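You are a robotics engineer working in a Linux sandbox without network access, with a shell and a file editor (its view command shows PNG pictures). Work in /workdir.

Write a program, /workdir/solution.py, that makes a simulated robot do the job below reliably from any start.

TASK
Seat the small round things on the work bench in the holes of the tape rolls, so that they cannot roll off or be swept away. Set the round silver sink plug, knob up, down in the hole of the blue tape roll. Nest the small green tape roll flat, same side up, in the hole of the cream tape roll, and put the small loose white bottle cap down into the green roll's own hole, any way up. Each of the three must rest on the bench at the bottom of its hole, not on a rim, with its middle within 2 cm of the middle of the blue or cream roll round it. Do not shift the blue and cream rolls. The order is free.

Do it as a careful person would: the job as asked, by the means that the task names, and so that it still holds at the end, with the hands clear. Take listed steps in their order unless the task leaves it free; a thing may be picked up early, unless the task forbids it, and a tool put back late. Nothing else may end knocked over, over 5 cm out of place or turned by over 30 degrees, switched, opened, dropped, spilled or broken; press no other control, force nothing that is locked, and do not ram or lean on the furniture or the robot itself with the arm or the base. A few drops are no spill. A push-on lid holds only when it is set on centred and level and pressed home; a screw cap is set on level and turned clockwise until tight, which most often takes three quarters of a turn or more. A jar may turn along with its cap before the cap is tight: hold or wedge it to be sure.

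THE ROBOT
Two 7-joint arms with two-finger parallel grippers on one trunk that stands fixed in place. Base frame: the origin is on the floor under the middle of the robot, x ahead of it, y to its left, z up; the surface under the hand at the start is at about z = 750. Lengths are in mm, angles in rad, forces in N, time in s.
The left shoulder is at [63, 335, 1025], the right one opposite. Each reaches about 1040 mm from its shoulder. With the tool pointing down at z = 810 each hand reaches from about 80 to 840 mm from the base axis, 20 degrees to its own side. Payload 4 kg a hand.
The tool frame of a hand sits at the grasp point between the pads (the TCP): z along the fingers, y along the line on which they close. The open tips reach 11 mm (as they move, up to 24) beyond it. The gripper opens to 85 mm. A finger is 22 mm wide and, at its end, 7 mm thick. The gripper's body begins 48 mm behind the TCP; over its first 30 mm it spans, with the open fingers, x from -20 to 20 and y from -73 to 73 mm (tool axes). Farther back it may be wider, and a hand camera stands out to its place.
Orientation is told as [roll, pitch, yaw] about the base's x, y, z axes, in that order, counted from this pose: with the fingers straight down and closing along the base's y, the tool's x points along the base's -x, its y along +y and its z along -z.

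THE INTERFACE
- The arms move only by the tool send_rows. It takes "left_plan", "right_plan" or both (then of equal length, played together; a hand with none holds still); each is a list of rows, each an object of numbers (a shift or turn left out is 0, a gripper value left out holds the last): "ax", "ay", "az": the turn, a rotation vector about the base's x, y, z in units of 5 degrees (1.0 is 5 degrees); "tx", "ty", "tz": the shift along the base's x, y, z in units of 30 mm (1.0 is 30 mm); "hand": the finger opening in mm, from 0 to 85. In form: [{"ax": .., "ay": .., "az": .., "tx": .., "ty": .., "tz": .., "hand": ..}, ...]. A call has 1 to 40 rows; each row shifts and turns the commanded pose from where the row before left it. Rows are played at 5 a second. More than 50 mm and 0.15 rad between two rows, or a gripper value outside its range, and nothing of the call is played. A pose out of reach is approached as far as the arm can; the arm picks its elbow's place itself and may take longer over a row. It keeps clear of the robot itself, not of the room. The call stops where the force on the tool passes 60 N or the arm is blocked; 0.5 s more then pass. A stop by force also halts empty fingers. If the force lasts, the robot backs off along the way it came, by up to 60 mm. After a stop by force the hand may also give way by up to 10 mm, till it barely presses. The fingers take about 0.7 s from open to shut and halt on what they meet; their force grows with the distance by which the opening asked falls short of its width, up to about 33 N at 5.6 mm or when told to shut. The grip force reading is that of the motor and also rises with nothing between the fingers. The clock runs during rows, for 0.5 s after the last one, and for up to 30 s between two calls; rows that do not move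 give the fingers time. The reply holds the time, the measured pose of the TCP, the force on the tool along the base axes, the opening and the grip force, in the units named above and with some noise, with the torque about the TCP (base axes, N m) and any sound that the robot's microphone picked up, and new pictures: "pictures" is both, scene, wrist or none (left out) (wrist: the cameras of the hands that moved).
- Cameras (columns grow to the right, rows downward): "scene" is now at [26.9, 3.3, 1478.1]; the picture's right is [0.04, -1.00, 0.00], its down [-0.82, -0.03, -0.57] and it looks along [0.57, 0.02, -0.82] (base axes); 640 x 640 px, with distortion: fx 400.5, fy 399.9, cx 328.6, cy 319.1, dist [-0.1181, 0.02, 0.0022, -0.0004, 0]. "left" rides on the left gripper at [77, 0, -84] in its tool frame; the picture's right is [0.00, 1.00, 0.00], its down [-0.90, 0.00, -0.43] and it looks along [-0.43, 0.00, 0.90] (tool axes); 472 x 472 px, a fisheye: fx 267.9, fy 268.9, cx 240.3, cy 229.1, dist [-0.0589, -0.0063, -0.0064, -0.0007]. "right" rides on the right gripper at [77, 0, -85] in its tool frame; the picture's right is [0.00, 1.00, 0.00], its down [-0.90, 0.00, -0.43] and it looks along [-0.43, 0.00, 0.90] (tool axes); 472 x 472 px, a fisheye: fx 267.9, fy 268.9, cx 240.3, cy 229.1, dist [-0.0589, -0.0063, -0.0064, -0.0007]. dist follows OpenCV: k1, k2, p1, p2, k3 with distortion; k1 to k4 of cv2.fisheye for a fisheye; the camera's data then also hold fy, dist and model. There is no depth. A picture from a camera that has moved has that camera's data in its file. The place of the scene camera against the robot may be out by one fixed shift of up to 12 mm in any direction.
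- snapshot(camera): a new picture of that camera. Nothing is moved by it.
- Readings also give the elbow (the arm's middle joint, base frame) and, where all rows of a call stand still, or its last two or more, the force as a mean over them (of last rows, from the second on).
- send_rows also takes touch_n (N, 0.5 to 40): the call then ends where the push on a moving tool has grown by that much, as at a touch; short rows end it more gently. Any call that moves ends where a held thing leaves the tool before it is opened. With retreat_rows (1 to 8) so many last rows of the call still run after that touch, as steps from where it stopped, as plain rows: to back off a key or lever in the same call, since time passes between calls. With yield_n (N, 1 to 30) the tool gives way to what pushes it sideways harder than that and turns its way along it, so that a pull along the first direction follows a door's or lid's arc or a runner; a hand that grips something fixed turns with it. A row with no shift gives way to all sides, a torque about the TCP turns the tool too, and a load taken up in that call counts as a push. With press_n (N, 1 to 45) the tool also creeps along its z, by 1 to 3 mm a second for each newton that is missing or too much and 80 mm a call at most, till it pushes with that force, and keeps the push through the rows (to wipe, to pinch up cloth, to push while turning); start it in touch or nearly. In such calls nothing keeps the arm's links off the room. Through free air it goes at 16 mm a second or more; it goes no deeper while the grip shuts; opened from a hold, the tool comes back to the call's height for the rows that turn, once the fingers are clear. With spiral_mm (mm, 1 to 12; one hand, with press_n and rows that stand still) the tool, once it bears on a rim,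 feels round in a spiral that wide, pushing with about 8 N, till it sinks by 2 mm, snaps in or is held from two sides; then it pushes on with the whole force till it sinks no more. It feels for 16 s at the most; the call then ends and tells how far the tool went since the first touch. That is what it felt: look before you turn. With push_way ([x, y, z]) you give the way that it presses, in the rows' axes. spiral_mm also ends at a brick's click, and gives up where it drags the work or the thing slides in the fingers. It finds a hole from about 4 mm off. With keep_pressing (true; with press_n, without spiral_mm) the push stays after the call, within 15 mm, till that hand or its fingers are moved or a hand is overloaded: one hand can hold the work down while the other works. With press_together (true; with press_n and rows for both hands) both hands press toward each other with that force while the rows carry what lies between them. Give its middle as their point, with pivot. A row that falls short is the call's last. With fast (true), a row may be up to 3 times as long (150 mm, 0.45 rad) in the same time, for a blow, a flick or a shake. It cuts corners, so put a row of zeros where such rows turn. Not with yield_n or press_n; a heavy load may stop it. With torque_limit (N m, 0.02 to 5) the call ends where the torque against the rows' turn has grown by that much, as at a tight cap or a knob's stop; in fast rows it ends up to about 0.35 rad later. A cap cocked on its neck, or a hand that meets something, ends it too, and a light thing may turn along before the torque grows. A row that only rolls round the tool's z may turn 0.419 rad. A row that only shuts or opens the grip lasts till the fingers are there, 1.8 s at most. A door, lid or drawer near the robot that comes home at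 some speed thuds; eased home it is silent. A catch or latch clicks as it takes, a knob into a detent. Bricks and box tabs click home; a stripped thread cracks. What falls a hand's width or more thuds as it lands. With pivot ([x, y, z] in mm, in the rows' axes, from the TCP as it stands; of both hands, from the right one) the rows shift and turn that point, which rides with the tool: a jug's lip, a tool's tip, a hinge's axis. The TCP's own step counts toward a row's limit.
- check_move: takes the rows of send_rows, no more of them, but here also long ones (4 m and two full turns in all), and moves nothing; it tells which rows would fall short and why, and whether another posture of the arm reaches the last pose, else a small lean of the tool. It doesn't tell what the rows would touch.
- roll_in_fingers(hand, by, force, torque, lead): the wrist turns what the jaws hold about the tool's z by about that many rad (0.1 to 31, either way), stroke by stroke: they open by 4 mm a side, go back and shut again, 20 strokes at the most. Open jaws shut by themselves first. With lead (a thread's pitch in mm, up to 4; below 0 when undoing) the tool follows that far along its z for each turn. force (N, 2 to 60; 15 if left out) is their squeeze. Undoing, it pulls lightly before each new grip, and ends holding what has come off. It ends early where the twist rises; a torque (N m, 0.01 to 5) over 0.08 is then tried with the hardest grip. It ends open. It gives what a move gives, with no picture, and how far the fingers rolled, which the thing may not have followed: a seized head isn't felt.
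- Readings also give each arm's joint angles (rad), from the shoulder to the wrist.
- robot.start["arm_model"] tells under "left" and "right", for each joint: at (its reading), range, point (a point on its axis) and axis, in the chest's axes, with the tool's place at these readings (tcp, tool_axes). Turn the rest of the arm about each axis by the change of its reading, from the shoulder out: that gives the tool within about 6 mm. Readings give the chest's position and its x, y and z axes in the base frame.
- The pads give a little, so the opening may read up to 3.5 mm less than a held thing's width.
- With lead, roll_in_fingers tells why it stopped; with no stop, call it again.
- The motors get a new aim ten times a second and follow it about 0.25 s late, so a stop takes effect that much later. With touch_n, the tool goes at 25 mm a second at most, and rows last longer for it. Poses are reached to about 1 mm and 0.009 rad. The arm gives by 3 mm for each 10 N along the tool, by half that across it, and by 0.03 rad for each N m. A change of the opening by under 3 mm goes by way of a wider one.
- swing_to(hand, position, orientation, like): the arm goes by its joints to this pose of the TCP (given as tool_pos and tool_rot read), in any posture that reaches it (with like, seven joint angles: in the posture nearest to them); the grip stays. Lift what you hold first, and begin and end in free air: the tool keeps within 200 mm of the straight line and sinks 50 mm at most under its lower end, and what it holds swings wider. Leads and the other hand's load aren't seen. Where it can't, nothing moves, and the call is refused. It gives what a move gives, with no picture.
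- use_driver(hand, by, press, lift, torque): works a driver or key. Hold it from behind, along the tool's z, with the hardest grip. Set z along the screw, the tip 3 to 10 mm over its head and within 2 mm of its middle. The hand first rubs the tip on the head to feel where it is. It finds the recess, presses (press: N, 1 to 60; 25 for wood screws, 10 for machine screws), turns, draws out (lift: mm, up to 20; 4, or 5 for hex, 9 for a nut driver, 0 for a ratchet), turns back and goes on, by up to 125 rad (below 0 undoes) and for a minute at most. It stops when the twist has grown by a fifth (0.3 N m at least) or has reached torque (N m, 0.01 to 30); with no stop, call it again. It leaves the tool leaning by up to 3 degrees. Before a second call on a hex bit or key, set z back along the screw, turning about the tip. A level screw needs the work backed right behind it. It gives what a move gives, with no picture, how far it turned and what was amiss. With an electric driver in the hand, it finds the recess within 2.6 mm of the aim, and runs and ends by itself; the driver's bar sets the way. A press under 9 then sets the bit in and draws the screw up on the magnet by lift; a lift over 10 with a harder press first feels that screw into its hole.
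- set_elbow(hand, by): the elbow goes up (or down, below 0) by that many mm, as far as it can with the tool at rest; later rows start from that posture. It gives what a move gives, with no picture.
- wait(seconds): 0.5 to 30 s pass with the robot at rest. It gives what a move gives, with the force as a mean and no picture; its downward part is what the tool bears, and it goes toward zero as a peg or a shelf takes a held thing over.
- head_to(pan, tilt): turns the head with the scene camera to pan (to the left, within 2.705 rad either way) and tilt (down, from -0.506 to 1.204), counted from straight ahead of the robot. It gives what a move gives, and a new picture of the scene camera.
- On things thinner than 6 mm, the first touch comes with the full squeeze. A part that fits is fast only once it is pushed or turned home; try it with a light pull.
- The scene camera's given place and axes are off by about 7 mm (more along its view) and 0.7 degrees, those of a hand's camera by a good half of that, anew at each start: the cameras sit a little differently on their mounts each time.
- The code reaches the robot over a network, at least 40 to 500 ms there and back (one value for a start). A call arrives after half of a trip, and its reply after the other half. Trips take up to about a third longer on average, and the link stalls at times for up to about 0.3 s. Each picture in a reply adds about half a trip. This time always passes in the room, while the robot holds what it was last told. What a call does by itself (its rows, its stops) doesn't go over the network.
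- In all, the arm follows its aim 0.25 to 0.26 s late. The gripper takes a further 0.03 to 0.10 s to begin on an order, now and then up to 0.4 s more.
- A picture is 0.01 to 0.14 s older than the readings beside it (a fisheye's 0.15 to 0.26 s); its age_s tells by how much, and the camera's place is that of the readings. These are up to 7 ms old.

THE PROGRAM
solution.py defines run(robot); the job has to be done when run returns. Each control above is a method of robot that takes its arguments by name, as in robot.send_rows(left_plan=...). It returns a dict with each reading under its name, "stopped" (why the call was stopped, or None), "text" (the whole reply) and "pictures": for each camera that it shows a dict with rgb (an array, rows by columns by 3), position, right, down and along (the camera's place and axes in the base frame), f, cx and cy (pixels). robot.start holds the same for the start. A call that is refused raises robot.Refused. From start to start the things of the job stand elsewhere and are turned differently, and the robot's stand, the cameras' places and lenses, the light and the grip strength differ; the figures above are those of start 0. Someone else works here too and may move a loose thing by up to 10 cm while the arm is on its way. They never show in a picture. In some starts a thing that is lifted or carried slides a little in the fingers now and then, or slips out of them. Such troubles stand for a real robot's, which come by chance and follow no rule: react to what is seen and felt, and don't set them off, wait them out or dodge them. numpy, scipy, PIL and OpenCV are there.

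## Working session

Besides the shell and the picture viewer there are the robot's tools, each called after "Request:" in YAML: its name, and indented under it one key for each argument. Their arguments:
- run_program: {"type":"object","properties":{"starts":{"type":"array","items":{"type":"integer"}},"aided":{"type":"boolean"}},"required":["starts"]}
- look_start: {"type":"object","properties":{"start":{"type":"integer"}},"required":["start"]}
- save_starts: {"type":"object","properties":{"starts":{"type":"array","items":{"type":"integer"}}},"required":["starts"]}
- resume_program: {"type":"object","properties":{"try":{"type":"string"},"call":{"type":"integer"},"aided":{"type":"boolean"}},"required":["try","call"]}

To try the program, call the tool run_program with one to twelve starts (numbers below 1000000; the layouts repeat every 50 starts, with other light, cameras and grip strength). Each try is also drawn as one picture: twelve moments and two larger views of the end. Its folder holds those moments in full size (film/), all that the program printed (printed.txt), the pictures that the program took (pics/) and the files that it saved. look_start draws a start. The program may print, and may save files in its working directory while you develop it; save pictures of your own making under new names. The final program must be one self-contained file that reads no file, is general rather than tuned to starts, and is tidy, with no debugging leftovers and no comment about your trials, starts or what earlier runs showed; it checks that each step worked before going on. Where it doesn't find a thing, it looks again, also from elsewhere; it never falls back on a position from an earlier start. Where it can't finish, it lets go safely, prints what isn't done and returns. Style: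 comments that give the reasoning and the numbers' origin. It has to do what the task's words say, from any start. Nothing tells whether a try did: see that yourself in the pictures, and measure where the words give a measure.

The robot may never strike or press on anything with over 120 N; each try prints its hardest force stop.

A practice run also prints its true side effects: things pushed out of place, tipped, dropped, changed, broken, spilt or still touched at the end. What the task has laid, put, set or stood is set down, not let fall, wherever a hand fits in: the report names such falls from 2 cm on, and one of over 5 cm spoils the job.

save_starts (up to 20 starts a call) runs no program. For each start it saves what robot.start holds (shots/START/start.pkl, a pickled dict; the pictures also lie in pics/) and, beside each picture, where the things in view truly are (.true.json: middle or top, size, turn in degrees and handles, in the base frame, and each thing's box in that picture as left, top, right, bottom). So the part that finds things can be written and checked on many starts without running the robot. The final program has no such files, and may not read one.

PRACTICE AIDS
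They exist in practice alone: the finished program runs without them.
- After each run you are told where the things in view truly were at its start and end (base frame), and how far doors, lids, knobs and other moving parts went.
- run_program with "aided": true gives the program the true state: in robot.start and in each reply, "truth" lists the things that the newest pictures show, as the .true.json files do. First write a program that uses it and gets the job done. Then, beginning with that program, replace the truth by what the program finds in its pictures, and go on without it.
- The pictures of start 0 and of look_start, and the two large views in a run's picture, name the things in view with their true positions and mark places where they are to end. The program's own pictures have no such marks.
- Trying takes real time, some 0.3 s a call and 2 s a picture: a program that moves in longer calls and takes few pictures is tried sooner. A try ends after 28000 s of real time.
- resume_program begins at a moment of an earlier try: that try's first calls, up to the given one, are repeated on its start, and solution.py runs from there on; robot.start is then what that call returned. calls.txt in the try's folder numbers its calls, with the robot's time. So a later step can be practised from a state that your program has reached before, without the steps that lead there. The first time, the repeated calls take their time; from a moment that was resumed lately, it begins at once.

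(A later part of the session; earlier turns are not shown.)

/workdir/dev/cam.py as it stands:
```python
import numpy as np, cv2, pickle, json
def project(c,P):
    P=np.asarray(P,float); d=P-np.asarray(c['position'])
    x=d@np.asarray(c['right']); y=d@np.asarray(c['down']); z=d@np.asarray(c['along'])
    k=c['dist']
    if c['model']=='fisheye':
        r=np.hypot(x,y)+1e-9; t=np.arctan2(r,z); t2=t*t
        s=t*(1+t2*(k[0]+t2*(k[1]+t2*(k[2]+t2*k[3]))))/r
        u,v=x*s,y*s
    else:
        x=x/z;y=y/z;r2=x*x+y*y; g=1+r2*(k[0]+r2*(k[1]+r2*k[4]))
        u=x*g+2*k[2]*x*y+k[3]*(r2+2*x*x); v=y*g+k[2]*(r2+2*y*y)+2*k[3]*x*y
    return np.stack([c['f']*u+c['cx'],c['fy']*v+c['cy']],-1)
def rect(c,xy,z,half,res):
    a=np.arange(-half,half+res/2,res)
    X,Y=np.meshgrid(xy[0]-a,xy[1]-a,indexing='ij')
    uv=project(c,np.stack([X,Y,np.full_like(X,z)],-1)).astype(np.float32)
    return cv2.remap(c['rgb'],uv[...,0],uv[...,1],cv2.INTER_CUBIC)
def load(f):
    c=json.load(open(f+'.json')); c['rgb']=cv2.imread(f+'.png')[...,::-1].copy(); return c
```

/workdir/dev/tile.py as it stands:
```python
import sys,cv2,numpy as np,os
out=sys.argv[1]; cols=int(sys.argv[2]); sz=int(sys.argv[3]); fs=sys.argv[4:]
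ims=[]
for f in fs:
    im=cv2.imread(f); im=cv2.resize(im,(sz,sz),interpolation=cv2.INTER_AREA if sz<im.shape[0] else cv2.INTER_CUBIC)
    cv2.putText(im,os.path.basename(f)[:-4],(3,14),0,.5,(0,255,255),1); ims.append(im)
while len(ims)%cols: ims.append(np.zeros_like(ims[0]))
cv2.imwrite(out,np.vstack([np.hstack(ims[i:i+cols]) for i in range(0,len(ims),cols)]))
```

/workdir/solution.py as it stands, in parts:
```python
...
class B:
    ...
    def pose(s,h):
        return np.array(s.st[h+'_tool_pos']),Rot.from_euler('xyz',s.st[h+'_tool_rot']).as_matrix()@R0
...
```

View /workdir/dev/a.png

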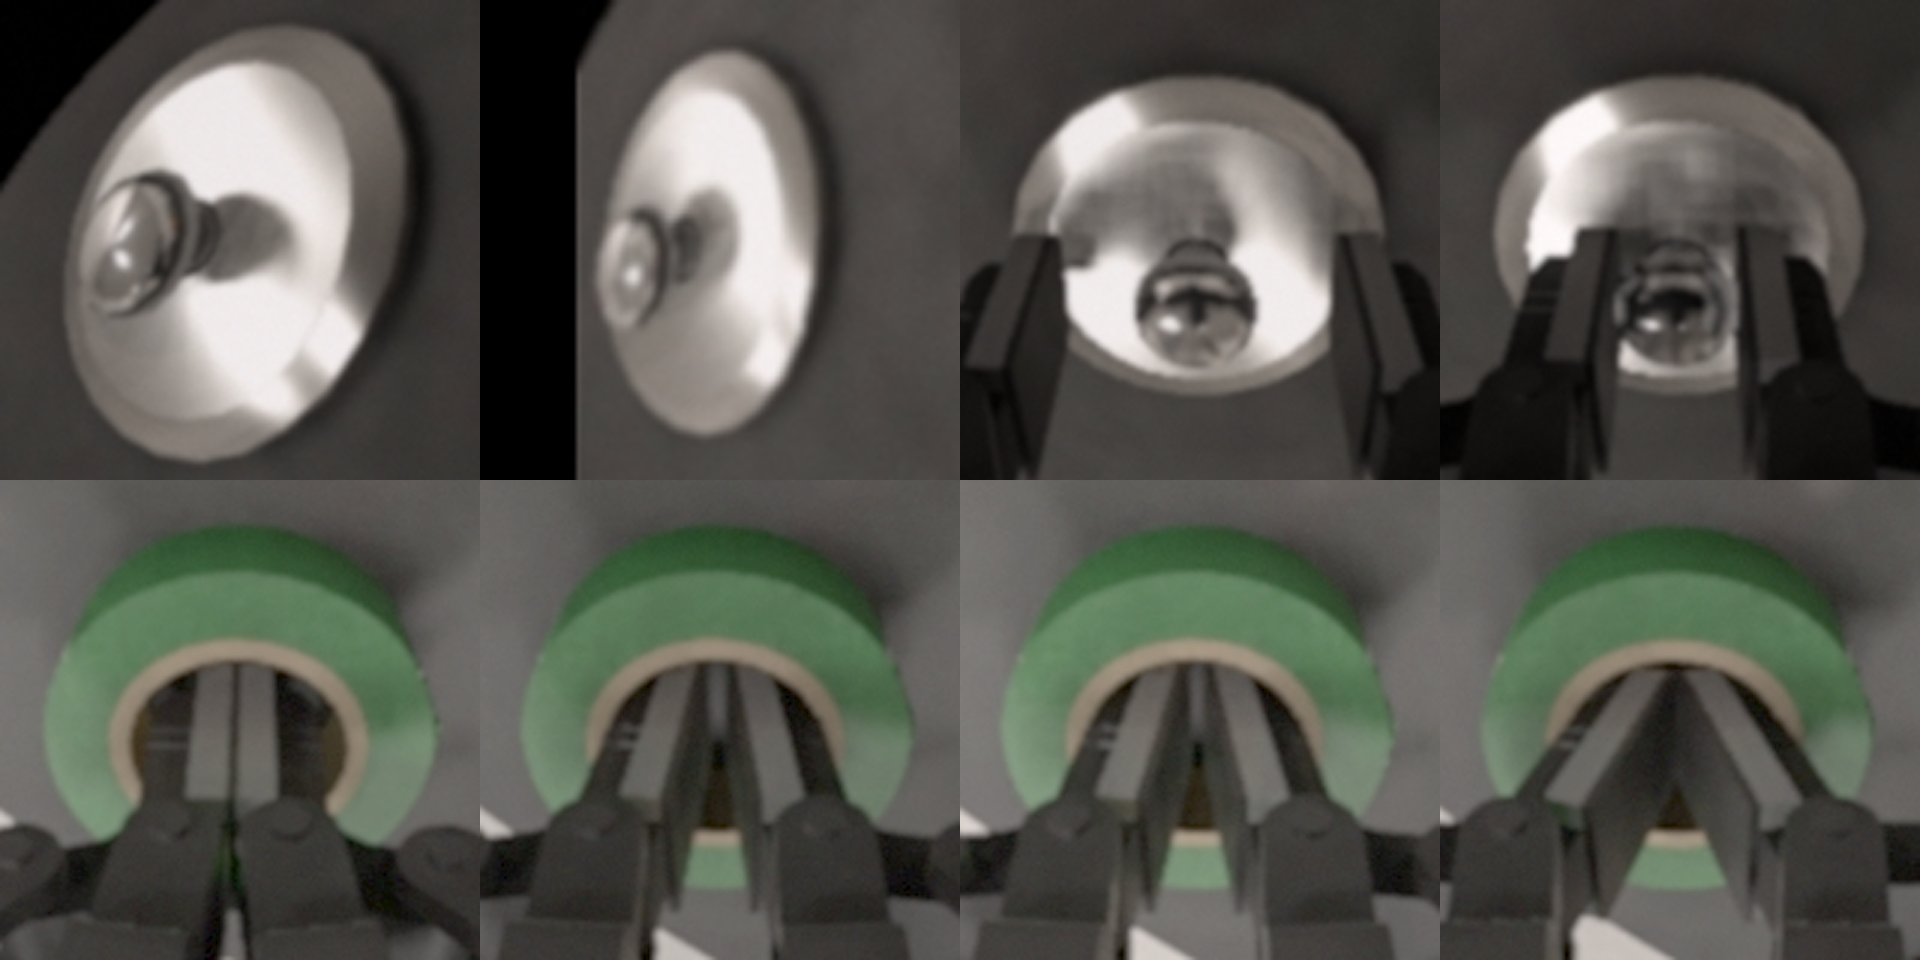

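```bash
cd /workdir; cat > dev/a1.py <<'E'
import numpy as np, pickle
from collections import namedtuple
from scipy.spatial.transform import Rotation
BENCH=750.
SHOULDER={'left':np.array([63.,335,1025]),'right':np.array([63.,-335,1025])}
PARK={'left':(150.,680.,1080.),'right':(300.,-500.,1080.)}
DOWN=np.diag([-1.,1,-1]); WRIST=309.5
Pose=namedtuple('Pose','p heading tilt')
def unit(a): return np.array([np.cos(a),np.sin(a)])
def azimuth(hand,xy):
    d=np.asarray(xy)[:2]-SHOULDER[hand][:2]; return np.arctan2(d[1],d[0])
def axes(heading,tilt): return Rotation.from_euler('zyz',[np.pi,-tilt,heading]).as_matrix()@DOWN
def stretch(hand,pose): return np.linalg.norm(pose.p-WRIST*axes(pose.heading,pose.tilt)[:,2]-SHOULDER[hand])
def ext(w): return np.sqrt(57.15**2-(w/2-5.9)**2)-32.85
def tips_at(xy,h,heading,tilt,w):
    s,c=np.sin(tilt),np.cos(tilt)
    back=ext(w)*s-11*c+11*np.tan(np.pi/4-tilt)
    return Pose(np.append(np.asarray(xy)[:2]-back*unit(heading),BENCH+h+ext(w)*c+11*s),heading,tilt)
def shifted(pose,ahead=0,up=0): return pose._replace(p=pose.p+np.append(ahead*unit(pose.heading),up))
def least_tilt(hand,xy,heading=None):
    if heading is None: heading=azimuth(hand,xy)
    for d in range(0,76):
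        t=np.radians(d); lim=np.interp(d,[0,45,65],[715,718,730])
        if max(stretch(hand,tips_at(xy,h,heading,t,30)) for h in (5,50))<=lim: return t
    return np.inf
class Arm:
    def __init__(s,robot,hand):
        s.robot=robot; s.hand=hand; s.read(robot.start); s.sync()
        ax=robot.start['arm_model'][hand]['axis'][6][2]
        want=s.aim.heading-s.q[6]*ax; az=azimuth(hand,s.aim.p)
        s.aim=s.aim._replace(heading=s.aim.heading-2*np.pi*np.round((want-az)/(2*np.pi)))
    def read(s,o):
        h=s.hand; s.o=o; s.p=np.array(o[h+'_tool_pos']); s.R=Rotation.from_euler('xyz',o[h+'_tool_rot']).as_matrix()@DOWN
        s.w=o[h+'_gripper_width']; s.gf=o[h+'_grip_force']; s.q=o[h+'_joint angles']
    def sync(s):
        y=s.R[:,1]; heading=np.arctan2(y[0],-y[1]); z=s.R[:,2]
        if hasattr(s,'aim'): heading+=2*np.pi*np.round((s.aim.heading-heading)/2/np.pi)
        s.aim=Pose(s.p.copy(),heading,np.arctan2(z[:2]@unit(heading),-z[2]))
    def move(s,*poses,step=45,opening=None,settle=0,tag='',**kw):
        rows=[]; a=s.aim
        for b in poses:
            n=int(np.ceil(max(1e-6,np.linalg.norm(b.p-a.p)/step,np.hypot(b.heading-a.heading,b.tilt-a.tilt)/.13)))
            Ra=axes(a.heading,a.tilt)
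            for k in range(1,n+1):
                Rb=axes(a.heading+(b.heading-a.heading)*k/n,a.tilt+(b.tilt-a.tilt)*k/n)
                v=np.r_[Rotation.from_matrix(Rb@Ra.T).as_rotvec()/np.radians(5),(b.p-a.p)/n/30]; Ra=Rb
                rows.append(dict(zip(('ax','ay','az','tx','ty','tz'),map(float,v))))
            a=b
        rows+=[{'tx':0.} for _ in range(settle)]
        if opening is not None: rows[0]['hand']=float(opening)
        while rows:
            o=s.robot.send_rows(**{s.hand+'_plan':rows[:40]},**kw); rows=rows[40:]
            if o['stopped']: break
        s.read(o); s.aim=a
        e=s.p-a.p; er=Rotation.from_matrix(s.R@axes(a.heading,a.tilt).T).magnitude()
        snd=[l for l in o['text'].split('\n') if 'sound' in l or 'heard' in l]
        print(f"{o['clock']:6.1f} {s.hand[0]} {tag:9s}",np.round(a.p),int(np.degrees(a.heading)),int(np.degrees(a.tilt)),'err',np.round(e,1),round(er,3),'w',s.w,s.gf,'q',np.round(s.q,1),'el',int(o[s.hand+'_elbow'][2]),o['stopped'] or '',snd or '')
        if o['stopped'] or np.linalg.norm(e)>5: s.sync()
        if o.get('pictures'): LOG.append((tag,s.hand,{k:v for k,v in o.items() if k!='pictures'},o['pictures'])); note(o)
        return o['stopped']
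    def grip(s,w,**kw):
        o=s.robot.send_rows(**{s.hand+'_plan':[{'hand':float(w)}]},**kw); s.read(o)
        print(f"{o['clock']:6.1f} {s.hand[0]} grip",w,s.w,s.gf,o[s.hand+'_force'],o['stopped'] or '')
        if o.get('pictures'): LOG.append(('grip',s.hand,{k:v for k,v in o.items() if k!='pictures'},o['pictures'])); note(o)
    def swing(s,to,**kw):
        c=SHOULDER[s.hand][:2]; a=s.aim
        r=[np.linalg.norm(x.p[:2]-c) for x in (a,to)]; az=[azimuth(s.hand,x.p) for x in (a,to)]
        ps=[]
        for f in (.25,.5,.75):
            mix=lambda u,v:u+(v-u)*f
            z=mix(a.p[2],to.p[2])+abs(a.p[2]-to.p[2])*f*(1-f)
            ps.append(Pose(np.append(c+mix(*r)*unit(mix(*az)),z),mix(a.heading,to.heading),mix(a.tilt,to.tilt)))
        return s.move(*ps,to,**kw)
    def park(s):
        p=np.array(PARK[s.hand])
        if np.linalg.norm(s.p-p)>20: s.swing(Pose(p,azimuth(s.hand,p),0.),opening=85,tag='park')
LOG=[]; T={}; TT={}
NAMES={'plug':'plug','insulating tape':'green','yellow oil bottle cap':'cap'}
def note(o):
    for t in o.get('truth',[]):
        n=NAMES.get(t['name'])
        if t['name']=='masking tape' and 'blue' in T: n=min(('blue','cream'),key=lambda k:np.linalg.norm(T[k]-t['centre'][:2]))
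        if n:
            k=(tuple(t['centre']),t['tilt'])
            if n in TT and TT[n]!=k: print('        truth',n,k)
            TT[n]=k; T[n]=np.array(t['centre'][:2])
def run(robot):
    arms={h:Arm(robot,h) for h in SHOULDER}
    for a in arms.values(): a.park()
    o=robot.head_to(pan=robot.start['head pan, tilt'][0]*.5+.1,tilt=.9); LOG.append(('scene',None,{k:v for k,v in o.items() if k!='pictures'},o['pictures']))
    im=o['pictures']['scene']['rgb'].astype(float); m=[t for t in o['truth'] if t['name']=='masking tape']
    m.sort(key=lambda t:im[t['box'][1]:t['box'][3],t['box'][0]:t['box'][2],0].mean())
    T['blue'],T['cream']=[np.array(t['centre'][:2]) for t in m]; note(robot.start); note(o); print(T)
    def use(h):
        for k,a in arms.items():
            if k!=h: a.park()
        return arms[h]
    def look(a,n,tilt=None):
        xy=T[n]; t=least_tilt(a.hand,xy) if tilt is None else tilt
        a.swing(shifted(tips_at(xy,60,azimuth(a.hand,xy),t,85),-50),opening=85,settle=3,pictures='wrist',tag='look '+n)
    def carry(a,n,dest,tilt,mode,seat):
        w,opn,low={'plug':(21,45,12),'cap':(28,55,9.5),'green':(62,85,3),'inside':(0,0,5)}[mode]
        look(a,n,tilt); xy=T[n]; tilt=max(tilt,least_tilt(a.hand,xy)) if mode!='inside' else tilt
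        g=tips_at(xy,low,azimuth(a.hand,xy),tilt,w)
        a.move(shifted(g,0,32),opening=opn,settle=2,tag='above',pictures='wrist')
        if np.linalg.norm(T[n]-xy)>3: return False
        a.move(g,step=5,touch_n=4,tag='down')
        a.grip(17 if mode=='inside' else 0,pictures='wrist')
        if a.move(shifted(g,0,35),step=10,settle=2,pictures='wrist',tag='lift'): return False
        d=T[dest] if isinstance(dest,str) else dest
        e=tips_at(d,low,azimuth(a.hand,d),tilt,w)
        if a.move(shifted(e,0,35),step=25,settle=2,pictures='wrist',tag='carry'):
            a.move(a.aim,settle=5,pictures='wrist',tag='lost'); a.grip(opn); a.move(shifted(a.aim,0,30),pictures='wrist'); return False
        if isinstance(dest,str) and np.linalg.norm(T[dest]-d)>3:
            e=tips_at(T[dest],low,azimuth(a.hand,d),tilt,w); a.move(shifted(e,0,35),step=25,settle=2,pictures='wrist',tag='carry')
        a.move(shifted(e,0,-4),step=4,touch_n=3,tag='set',pictures='wrist')
        a.grip(0 if mode=='inside' else w+10)
        a.move(shifted(a.aim,0,35),step=15,tag='up',pictures='wrist')
        return True
    def staging(h1,h2):
        best=None; pts=np.array(list(T.values()))
        from scipy.spatial import Delaunay
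        D=Delaunay(pts)
        for x in range(400,800,10):
            for y in range(-300,800,10):
                p=np.array([x,y.__float__()])
                if D.find_simplex(p)<0: continue
                d1,d2=[np.linalg.norm(p-SHOULDER[h][:2]) for h in (h1,h2)]
                c=min(np.linalg.norm(p-T[k])-{'blue':56,'cream':56,'cap':14}.get(k,34) for k in T)
                sc=min(c,80)-max(0,d2-720)*.5-max(0,580-d1)
                if best is None or sc>best[0]: best=(sc,p)
        print('stage',best); return best[1]
    for n,dest,lim in (('plug','blue',45),('green','cream',10),('cap','green',22)):
        for attempt in range(5):
            if np.linalg.norm(T[n]-T[dest])<9 and attempt: break
            tl={h:(least_tilt(h,T[n]),least_tilt(h,T[dest])) for h in arms}
            h=min(arms,key=lambda h:max(tl[h])); t=max(tl[h]); print(n,{k:np.round(np.degrees(v)) for k,v in tl.items()})
            if t<=np.radians(lim) or attempt>=2:
                carry(use(h),n,dest,t,'inside' if n=='green' and t<.25 else n,True); look(arms[h],dest)
            else:
                h1=min(arms,key=lambda h:tl[h][0]); h2=min(arms,key=lambda h:(tl[h][1],h!=h1)); p=staging(h1,h2)
                carry(use(h1),n,p,max(tl[h1][0],least_tilt(h1,p)),n,False)
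    use(None); note(robot.snapshot(camera='scene'))
    pickle.dump(LOG,open('log.pkl','wb'))
E
cp dev/a1.py solution.py
```

```text
(no output)
```

Request:
run_program:
  starts: [0,3,11]
  aided: true

```text
start 0: the program crashed; ended at 12 s after 3 calls; force stops 0; side effects: none; picture: runs/004_start0/film.png
truly, at the start (base frame, mm): plug middle [894.0, 302.0, 763.0], turned 92.0 degrees; work bench top [1063.0, 32.0, 750.0], turned -135.0 degrees; insulating tape middle [983.0, 99.0, 759.0], turned 41.0 degrees; yellow oil bottle cap middle [785.0, -21.0, 759.0], turned -135.0 degrees; masking tape middle [567.0, -124.0, 762.0], turned -135.0 degrees; masking tape middle [640.0, 108.0, 762.0], turned -135.0 degrees
truly, at the end (base frame, mm): plug middle [894.0, 302.0, 763.0], turned 92.0 degrees; work bench top [1063.0, 32.0, 750.0], turned -135.0 degrees; insulating tape middle [983.0, 99.0, 759.0], turned 41.0 degrees; yellow oil bottle cap middle [785.0, -21.0, 759.0], turned -135.0 degrees; matt black helmet middle [384.0, -705.0, 764.0], turned -45.0 degrees; matt black helmet visor middle [313.0, -776.0, 734.0], turned to -0.0 degrees (shut 0.0, open 75.0)
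truly, parts that move: matt black helmet visor turns from 0 (shut) to 75 (open) degrees: -0 at the start, -0 to -0 on the way, -0 at the end
   3.8 l park      [ 150.  680. 1080.] 75 0 err [ 0.3 -1.2 -2.9] 0.007 w 85.3 0.0 q [-0.7  0.1  0.7  1.6 -0.1  1.4  0.1] el 1438  
  10.8 r park      [ 300. -500. 1080.] -34 0 err [-1.6  0.3  0.4] 0.005 w 85.3 0.1 q [-0.5 -0.   0.2  1.8  0.   1.4  0. ] el 1444  
Traceback (most recent call last):
  File "solution.py", line 93, in run
    T['blue'],T['cream']=[np.array(t['centre'][:2]) for t in m]; note(robot.start); note(o); print(T)
    ^^^^^^^^^^^^^^^^^^^^
ValueError: not enough values to unpack (expected 2, got 0)

start 3: the program crashed; ended at 13 s after 3 calls; force stops 0; side effects: none; picture: runs/004_start3/film.png
truly, at the start (base frame, mm): plug middle [712.0, 718.0, 763.0], turned 58.0 degrees; work bench top [779.0, 674.0, 750.0], turned -90.0 degrees; insulating tape middle [489.0, 601.0, 759.0], turned -49.0 degrees; yellow oil bottle cap middle [620.0, 440.0, 759.0], turned -90.0 degrees; masking tape middle [569.0, 154.0, 762.0], turned -90.0 degrees; masking tape middle [464.0, 343.0, 762.0], turned -90.0 degrees; grey helmet visor middle [788.0, 843.0, 860.0], turned to -0.0 degrees (shut 0.0, open 75.0)
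truly, at the end (base frame, mm): plug middle [712.0, 718.0, 763.0], turned 58.0 degrees; work bench top [779.0, 674.0, 750.0], turned -90.0 degrees; insulating tape middle [489.0, 601.0, 759.0], turned -49.0 degrees; yellow oil bottle cap middle [620.0, 440.0, 759.0], turned -90.0 degrees
truly, parts that move: grey helmet visor turns from 0 (shut) to 75 (open) degrees: -0 at the start, -0 to -0 on the way, -0 at the end
   3.9 l park      [ 150.  680. 1080.] 75 0 err [-1.1 -1.3 -0.7] 0.004 w 85.3 0.0 q [-1.   0.1  0.4  1.6 -0.   1.4  0.1] el 1439  
  11.0 r park      [ 300. -500. 1080.] -34 0 err [-0.7  1.  -0.9] 0.005 w 85.4 0.1 q [ 0.2 -0.1  0.8  1.8  0.1  1.4 -0.1] el 1444  
Traceback (most recent call last):
  File "solution.py", line 93, in run
    T['blue'],T['cream']=[np.array(t['centre'][:2]) for t in m]; note(robot.start); note(o); print(T)
    ^^^^^^^^^^^^^^^^^^^^
ValueError: not enough values to unpack (expected 2, got 0)

start 11: the program crashed; ended at 16 s after 3 calls; force stops 0; side effects: none; picture: runs/004_start11/film.png
truly, at the start (base frame, mm): plug middle [991.0, -15.0, 763.0], turned -154.0 degrees; work bench top [1027.0, -3.0, 750.0], turned -135.0 degrees; insulating tape middle [898.0, 211.0, 759.0], turned 94.0 degrees; yellow oil bottle cap middle [750.0, -56.0, 759.0], turned -135.0 degrees; masking tape middle [669.0, 132.0, 762.0], turned -135.0 degrees; masking tape middle [602.0, -249.0, 762.0], turned -135.0 degrees; grey buffing cloth middle [717.0, -439.0, 759.0]
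truly, at the end (base frame, mm): plug middle [991.0, -15.0, 763.0], turned -154.0 degrees; work bench top [1027.0, -3.0, 750.0], turned -135.0 degrees; insulating tape middle [898.0, 211.0, 759.0], turned 94.0 degrees; yellow oil bottle cap middle [750.0, -56.0, 759.0], turned -135.0 degrees; matt black helmet middle [349.0, -740.0, 764.0], turned -45.0 degrees
   7.8 l park      [ 150.  680. 1080.] 75 0 err [-1.2 -1.   0.4] 0.006 w 85.2 0.1 q [-1.4  0.1 -0.1  1.6  0.   1.4  0. ] el 1442  
  14.8 r park      [ 300. -500. 1080.] -34 0 err [ 0.1  0.1 -0.3] 0.005 w 85.2 0.0 q [-0.8 -0.  -0.2  1.8 -0.   1.4  0. ] el 1445  
Traceback (most recent call last):
  File "solution.py", line 93, in run
    T['blue'],T['cream']=[np.array(t['centre'][:2]) for t in m]; note(robot.start); note(o); print(T)
    ^^^^^^^^^^^^^^^^^^^^
ValueError: not enough values to unpack (expected 2, got 0)
```

```bash
cd /workdir; python3 dev/tile.py dev/a.png 3 480 runs/004_start{0,3,11}/pics/003_scene.png; ls runs/004_start0/pics
```

```text
000_left.json
000_left.png
000_right.json
000_right.png
000_scene.json
000_scene.png
004_scene.json
004_scene.png[ WARN:0@0.007] global loadsave.cpp:275 findDecoder imread_('runs/004_start0/pics/003_scene.png'): can't open/read file: check file path/integrity
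Traceback (most recent call last):
  File "/workdir/dev/tile.py", line 5, in <module>
    im=cv2.imread(f); im=cv2.resize(im,(sz,sz),interpolation=cv2.INTER_AREA if sz<im.shape[0] else cv2.INTER_CUBIC)
                                                                                  ^^^^^^^^
AttributeError: 'NoneType' object has no attribute 'shape'
```

View /workdir/dev/a.png

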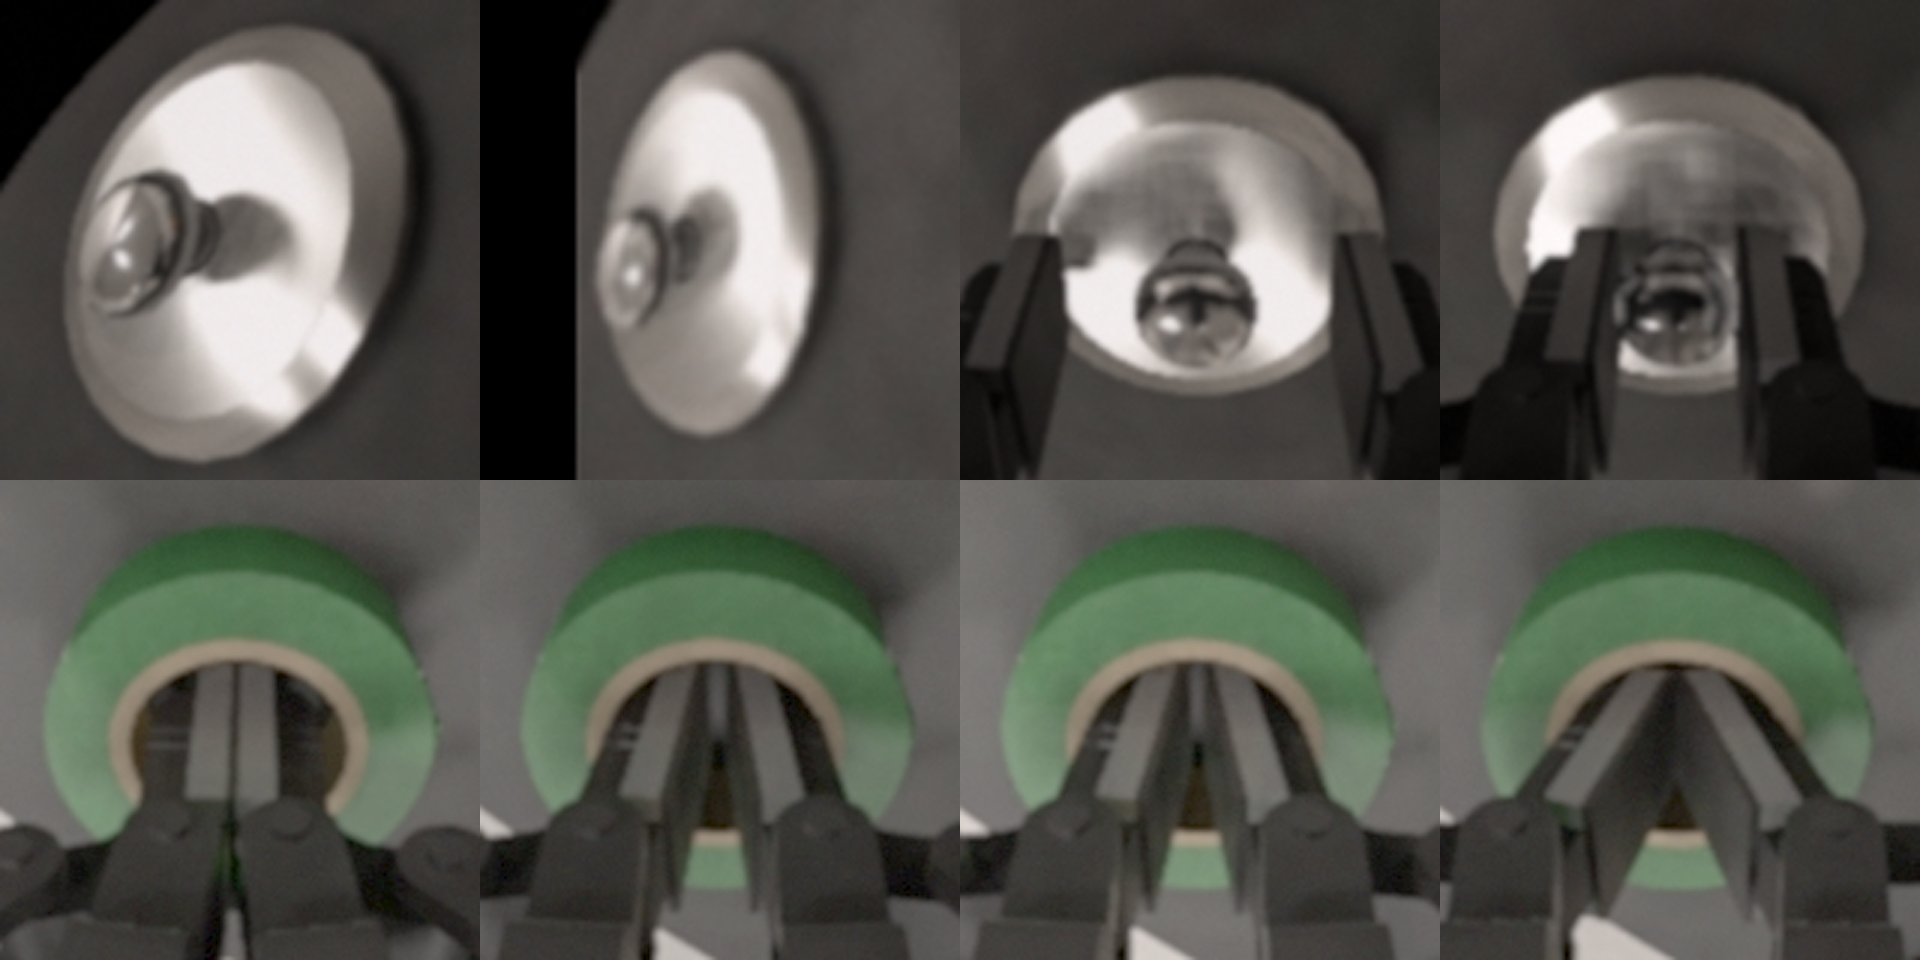

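```bash
cd /workdir; python3 dev/tile.py dev/a.png 3 420 runs/004_start{0,3,11}/pics/*[1-9]_scene.png
```

```text
(no output)
```

View /workdir/dev/a.png

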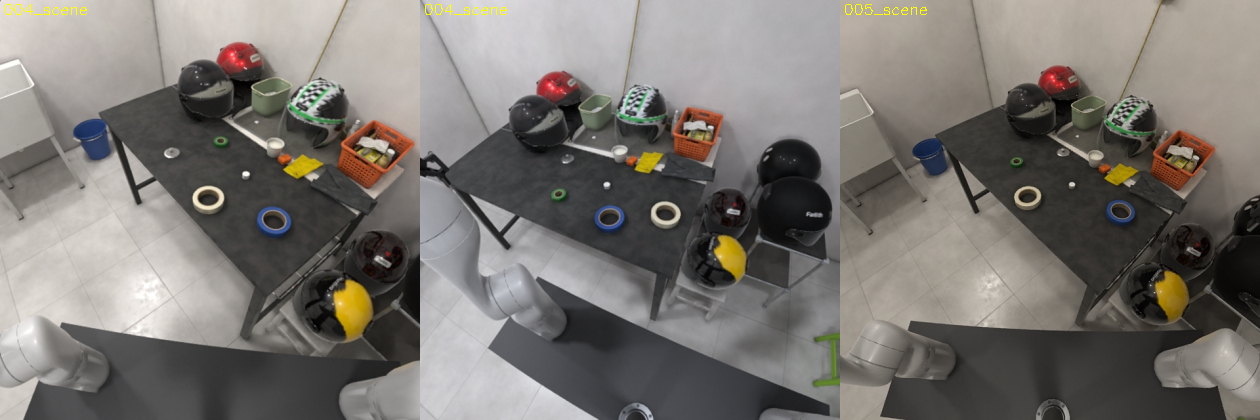

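```bash
cd /workdir; python3 - <<'E'
s=open('dev/a1.py').read()
s=s.replace("im=o['pictures']['scene']['rgb'].astype(float); m=[t for t in o['truth'] if t['name']=='masking tape']\n    m.sort(key=lambda t:im[t['box'][1]:t['box'][3],t['box'][0]:t['box'][2],0].mean())",
"""print([t['name'] for t in o['truth']])
    c=o['pictures']['scene']; m=list({tuple(t['centre']):t for t in robot.start['truth'] if t['name']=='masking tape'}.values())
    def red(t):
        a=np.linspace(0,6.28,30); P=np.array(t['centre'])+np.c_[47*np.cos(a),47*np.sin(a),12+0*a]; uv=project(c,P).astype(int)
        return c['rgb'][uv[:,1],uv[:,0],0].mean()
    m.sort(key=red)""")
s=s.replace("PARK={'left':(150.,680.,1080.),'right':(300.,-500.,1080.)}","PARK={'left':(175.,750.,1080.),'right':(450.,-520.,1080.)}")
s=s.replace("        if t['name']=='masking tape' and","        if 'masking' in t['name'] and")
s=open('dev/cam.py').read()+s
open('dev/a1.py','w').write(s)
E
cp dev/a1.py solution.py
```

```text
(no output)
```

Request:
run_program:
  starts: [0,3,11]
  aided: true

```text
start 0: the program crashed; ended at 105 s after 44 calls; force stops 0; side effects: none; picture: runs/005_start0/film.png
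truly, at the start (base frame, mm): plug middle [894.0, 302.0, 763.0], turned 92.0 degrees; work bench top [1063.0, 32.0, 750.0], turned -135.0 degrees; insulating tape middle [983.0, 99.0, 759.0], turned 41.0 degrees; yellow oil bottle cap middle [785.0, -21.0, 759.0], turned -135.0 degrees; masking tape middle [567.0, -124.0, 762.0], turned -135.0 degrees; masking tape middle [640.0, 108.0, 762.0], turned -135.0 degrees
truly, at the end (base frame, mm): plug middle [568.0, -125.0, 763.0], turned 55.0 degrees; work bench top [1063.0, 32.0, 750.0], turned -135.0 degrees; insulating tape middle [640.0, 108.0, 759.0], turned 32.0 degrees; yellow oil bottle cap middle [641.0, 105.0, 759.0], turned -120.0 degrees; matt black helmet middle [384.0, -705.0, 764.0], turned -45.0 degrees; yellow glue pack middle [840.0, -476.0, 881.0], turned -133.0 degrees; white glaze bottle cap middle [851.0, -558.0, 883.0], turned -135.0 degrees
truly, parts that move: grey helmet visor turns from 0 (shut) to 75 (open) degrees: -0 at the start, -0 to -0 on the way, -0 at the end; black and yellow helmet visor turns from 0 (shut) to 75 (open) degrees: -0 at the start, -0 to -0 on the way, -0 at the end; white helmet visor turns from 0 (shut) to 75 (open) degrees: -0 at the start, -0 to -0 on the way, -0 at the end
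4  0.9  0.1  1.1 -0.1  1.1  0.1] el 1274  
  75.4 l look cream [593. 126. 821.] -21 0 err [ 0.2 -1.3 -0.4] 0.003 w 85.0 0.2 q [ 0.4  0.8  0.1  1.3 -0.1  1.   0.1] el 1308  
cap {'left': array([18.,  0.]), 'right': array([15.,  4.])}
  80.4 l park      [ 175.  750. 1080.] 74 0 err [-0.9  1.2  0.9] 0.007 w 85.0 0.0 q [-0.8  0.3  0.7  1.4 -0.2  1.5  0.2] el 1417  
  84.7 r look cap  [740. -40. 824.] 23 14 err [0.3 0.9 1.2] 0.005 w 85.3 0.3 q [ 0.4  1.1 -0.   0.9 -0.   0.9  0. ] el 1235  
  86.2 r above     [783. -22. 817.] 23 14 err [-1.2 -0.8  1.8] 0.005 w 54.9 0.1 q [ 0.4  1.2 -0.   0.5 -0.   1.1  0. ] el 1173  
  88.2 r down      [783. -22. 785.] 23 14 err [-0.3 -0.4 -0.9] 0.005 w 54.9 0.1 q [ 0.4  1.3 -0.   0.6 -0.   1.1  0. ] el 1158  
  89.3 r grip 0 27.2 32.5 [-0.1, 0.3, 0.5] 
  91.2 r lift      [783. -22. 820.] 23 14 err [-0.7  0.2  0.1] 0.005 w 27.2 32.9 q [ 0.4  1.2 -0.   0.5 -0.   1.1  0. ] el 1173  
        truth cap ((784.0, -21.0, 794.0), 0)
  93.8 r carry     [638. 107. 820.] 37 14 err [-1.6  0.8  0. ] 0.007 w 27.2 32.6 q [ 0.6  1.  -0.   1.   0.   0.9 -0. ] el 1249  
        truth cap ((637.0, 109.0, 794.0), 0)
  96.2 r set       [638. 107. 781.] 37 14 err [-0.4  0.9 13.5] 0.005 w 27.2 32.7 q [ 0.6  1.  -0.   1.   0.   0.8 -0. ] el 1235 stopped in row 9 (right hand): the force on the tool changed by as much as was asked; the commanded pose now lies on the row's line, as far along as the tool got 
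        truth green ((640.0, 109.0, 759.0), 0)
        truth cap ((639.0, 109.0, 769.0), 0)
  97.2 r grip 38 38.5 0.1 [0.2, -1.0, 0.4] 
  98.4 r up        [637. 108. 830.] 37 15 err [ 0.1 -0.9  0.7] 0.004 w 38.5 0.1 q [ 0.6  1.  -0.   1.   0.   0.9 -0. ] el 1248  
        truth green ((640.0, 108.0, 759.0), 0)
        truth cap ((641.0, 105.0, 759.0), 0)
 100.4 r look green [601.  78. 822.] 37 4 err [ 0.6 -0.   0.7] 0.006 w 85.3 0.0 q [ 0.6  1.  -0.   0.9  0.   1.1 -0. ] el 1240  
 104.7 r park      [ 450. -520. 1080.] -25 0 err [-0.4 -1.1 -0.2] 0.006 w 85.3 0.1 q [-0.3  0.3  0.3  1.4 -0.1  1.5  0.1] el 1425  
Traceback (most recent call last):
  File "solution.py", line 167, in run
    use(None); note(robot.snapshot(camera='scene'))
    ~~~^^^^^^
  File "solution.py", line 121, in use
    return arms[h]
           ~~~~^^^
KeyError: None

start 3: the program crashed; ended at 88 s after 34 calls; force stops 0; side effects: none; picture: runs/005_start3/film.png
truly, at the start (base frame, mm): plug middle [712.0, 718.0, 763.0], turned 58.0 degrees; work bench top [779.0, 674.0, 750.0], turned -90.0 degrees; insulating tape middle [489.0, 601.0, 759.0], turned -49.0 degrees; yellow oil bottle cap middle [620.0, 440.0, 759.0], turned -90.0 degrees; masking tape middle [569.0, 154.0, 762.0], turned -90.0 degrees; masking tape middle [464.0, 343.0, 762.0], turned -90.0 degrees; grey helmet visor middle [788.0, 843.0, 860.0], turned to -0.0 degrees (shut 0.0, open 75.0)
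truly, at the end (base frame, mm): plug middle [463.0, 344.0, 763.0], turned 29.0 degrees; work bench top [779.0, 674.0, 750.0], turned -90.0 degrees; insulating tape middle [570.0, 154.0, 759.0], turned -100.0 degrees; yellow oil bottle cap middle [568.0, 151.0, 759.0], turned -114.0 degrees
truly, parts that move: grey helmet visor turns from 0 (shut) to 75 (open) degrees: -0 at the start, -0 to -0 on the way, -0 at the end; white helmet visor turns from 0 (shut) to 75 (open) degrees: -0 at the start, -0 to -0 on the way, -0 at the end; black and yellow helmet visor turns from 0 (shut) to 75 (open) degrees: -0 at the start, -0 to -0 on the way, -0 at the end
60.0), 0)
  56.8 l grip 0 0.0 22.6 [0.1, 0.1, -1.0] 
  58.2 l up        [570. 154. 814.] -19 0 err [-1.1 -0.7 -0.2] 0.003 w 0.0 22.4 q [ 0.3  0.8 -0.1  1.5  0.1  0.9 -0.1] el 1321  
        truth green ((570.0, 154.0, 759.0), 0)
  60.5 l look cream [522. 171. 821.] -19 0 err [ 0.2 -0.4 -0.6] 0.005 w 84.8 0.1 q [ 0.3  0.7 -0.1  1.7  0.1  0.8 -0.1] el 1351  
cap {'left': array([0., 0.]), 'right': array([48.,  0.])}
  63.6 l look cap  [571. 431. 821.] 10 0 err [-0.8 -0.1 -0.8] 0.001 w 84.8 0.0 q [-0.2  0.7  0.   1.6 -0.   0.9  0. ] el 1334  
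  65.2 l above     [620. 440. 815.] 10 0 err [-0.6 -1.5  0.3] 0.001 w 55.0 0.1 q [-0.2  0.8  0.   1.3 -0.   1.   0. ] el 1302  
  67.5 l down      [620. 440. 783.] 10 0 err [-1.  -1.2 -0.5] 0.001 w 55.0 0.0 q [-0.2  0.9  0.   1.4 -0.   0.9  0. ] el 1289  
  68.9 l grip 0 27.3 32.1 [0.9, 0.4, 0.4] 
        truth cap ((620.0, 439.0, 759.0), 0)
  71.0 l lift      [620. 440. 818.] 10 0 err [-0.9 -0.1  0.6] 0.001 w 27.3 32.1 q [-0.2  0.8  0.   1.3 -0.   1.   0. ] el 1308  
        truth cap ((620.0, 440.0, 795.0), 0)
  74.7 l carry     [570. 154. 818.] -19 0 err [-0.8  0.6  0.2] 0.008 w 27.3 31.9 q [ 0.3  0.8 -0.1  1.5  0.1  0.9 -0.1] el 1325  
        truth cap ((570.0, 154.0, 795.0), 0)
  77.4 l set       [570. 154. 779.] -19 0 err [-0.2 -0.5 13.6] 0.006 w 27.3 31.9 q [ 0.3  0.8 -0.1  1.5  0.1  0.8 -0.1] el 1312 stopped in row 9 (left hand): the force on the tool changed by as much as was asked; the commanded pose now lies on the row's line, as far along as the tool got 
        truth cap ((571.0, 153.0, 769.0), 0)
  78.7 l grip 38 38.6 0.0 [0.3, 0.4, 1.0] 
  80.1 l up        [570. 154. 828.] -19 0 err [-0.3  0.7 -0.4] 0.002 w 38.6 0.1 q [ 0.3  0.8 -0.1  1.5  0.1  0.9 -0.1] el 1327  
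        truth cap ((568.0, 151.0, 759.0), 0)
  82.4 l look green [523. 171. 821.] -19 0 err [-1.5 -0.7 -0.8] 0.001 w 85.3 0.0 q [ 0.3  0.7 -0.1  1.7  0.1  0.8 -0.1] el 1352  
  87.6 l park      [ 175.  750. 1080.] 74 0 err [-1.4  0.2 -2.6] 0.006 w 85.3 0.0 q [-1.   0.3  0.5  1.4 -0.2  1.5  0.1] el 1426  
Traceback (most recent call last):
  File "solution.py", line 167, in run
    use(None); note(robot.snapshot(camera='scene'))
    ~~~^^^^^^
  File "solution.py", line 121, in use
    return arms[h]
           ~~~~^^^
KeyError: None

start 11: the program crashed; ended at 132 s after 54 calls; force stops 0; side effects: none; picture: runs/005_start11/film.png
truly, at the start (base frame, mm): plug middle [991.0, -15.0, 763.0], turned -154.0 degrees; work bench top [1027.0, -3.0, 750.0], turned -135.0 degrees; insulating tape middle [898.0, 211.0, 759.0], turned 94.0 degrees; yellow oil bottle cap middle [750.0, -56.0, 759.0], turned -135.0 degrees; masking tape middle [669.0, 132.0, 762.0], turned -135.0 degrees; masking tape middle [602.0, -249.0, 762.0], turned -135.0 degrees; grey buffing cloth middle [717.0, -439.0, 759.0]
truly, at the end (base frame, mm): plug middle [602.0, -248.0, 763.0], turned -165.0 degrees; work bench top [1027.0, -3.0, 750.0], turned -135.0 degrees; insulating tape middle [669.0, 134.0, 759.0], turned 84.0 degrees; yellow oil bottle cap middle [669.0, 132.0, 759.0], turned -117.0 degrees; matt black helmet middle [349.0, -740.0, 764.0], turned -45.0 degrees; yellow glue pack middle [805.0, -511.0, 881.0], turned -133.0 degrees; white glaze bottle cap middle [816.0, -594.0, 883.0], turned -135.0 degrees; grey buffing cloth middle [717.0, -439.0, 759.0]; yellow oil bottle middle [789.0, -566.0, 821.0], turned -135.0 degrees; masking tape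 middle [602.0, -249.0, 762.0], turned -135.0 degrees; brown compound tub lid middle [839.0, -538.0, 860.0], turned -135.0 degrees
truly, parts that move: white helmet visor turns from 0 (shut) to 75 (open) degrees: -0 at the start, -0 to -0 on the way, -0 at the end; grey helmet visor turns from 0 (shut) to 75 (open) degrees: -0 at the start, -0 to -0 on the way, -0 at the end; black and yellow helmet visor turns from 0 (shut) to 75 (open) degrees: -0 at the start, -0 to -0 on the way, -0 at the end
 truth green ((670.0, 133.0, 759.0), 0)
 101.0 l look cream [622. 148. 821.] -18 0 err [ 0.3 -0.2  0.5] 0.005 w 85.2 0.1 q [ 0.1  0.9 -0.3  1.2  0.3  1.  -0.2] el 1286  
cap {'left': array([15.,  0.]), 'right': array([ 7., 11.])}
 106.2 l park      [ 175.  750. 1080.] 74 0 err [ 0.8 -2.  -0.3] 0.006 w 85.2 0.1 q [-1.2  0.3  0.1  1.4 -0.   1.4  0. ] el 1428  
 110.6 r look cap  [705. -74. 823.] 22 11 err [ 1.1 -0.6 -2.4] 0.006 w 85.2 0.0 q [ 0.3  1.  -0.1  1.   0.1  0.9 -0. ] el 1254  
 112.1 r above     [749. -56. 817.] 22 11 err [ 0.8 -1.3 -1. ] 0.006 w 55.3 0.1 q [ 0.3  1.1 -0.1  0.7  0.1  1.1 -0. ] el 1205  
 114.2 r down      [749. -56. 785.] 22 11 err [ 0.6 -0.6 -0.7] 0.006 w 55.3 0.1 q [ 0.3  1.2 -0.1  0.7  0.1  1.  -0. ] el 1193  
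 115.4 r grip 0 27.1 42.6 [-0.7, -0.1, 0.0] 
        truth cap ((750.0, -57.0, 759.0), 0)
 117.3 r lift      [749. -56. 820.] 22 11 err [-0.2 -0.7 -0.4] 0.006 w 27.1 42.6 q [ 0.3  1.1 -0.1  0.7  0.1  1.1 -0. ] el 1202  
        truth cap ((748.0, -57.0, 794.0), 0)
 120.2 r carry     [669. 132. 820.] 37 11 err [ 0.8  0.6 -0.9] 0.007 w 27.1 42.5 q [ 0.6  1.2 -0.1  0.5  0.1  1.2 -0. ] el 1163  
        truth cap ((670.0, 133.0, 794.0), 0)
 122.6 r set       [669. 132. 781.] 37 11 err [ 1.6 -0.3 13.5] 0.008 w 27.1 42.5 q [ 0.6  1.3 -0.1  0.5  0.1  1.2 -0. ] el 1155 stopped in row 9 (right hand): the force on the tool changed by as much as was asked; the commanded pose now lies on the row's line, as far along as the tool got 
        truth cap ((670.0, 132.0, 769.0), 0)
 123.7 r grip 38 38.0 0.1 [0.1, -0.2, 0.5] 
 124.9 r up        [671. 132. 829.] 38 10 err [-2.  -0.3 -1.7] 0.002 w 38.0 0.0 q [ 0.6  1.2 -0.1  0.5  0.1  1.3 -0. ] el 1168  
        truth green ((669.0, 134.0, 759.0), 0)
        truth cap ((669.0, 132.0, 759.0), 0)
 127.0 r look green [630. 104. 823.] 37 11 err [-0.8  0.1 -0.4] 0.008 w 85.2 0.1 q [ 0.6  1.  -0.1  0.9  0.1  1.  -0.1] el 1238  
 132.2 r park      [ 450. -520. 1080.] -25 0 err [-1.5  1.2 -1.2] 0.004 w 85.2 0.1 q [-0.3  0.3  0.2  1.4 -0.1  1.4  0.1] el 1427  
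Traceback (most recent call last):
  File "solution.py", line 167, in run
    use(None); note(robot.snapshot(camera='scene'))
    ~~~^^^^^^
  File "solution.py", line 121, in use
    return arms[h]
           ~~~~^^^
KeyError: None
```

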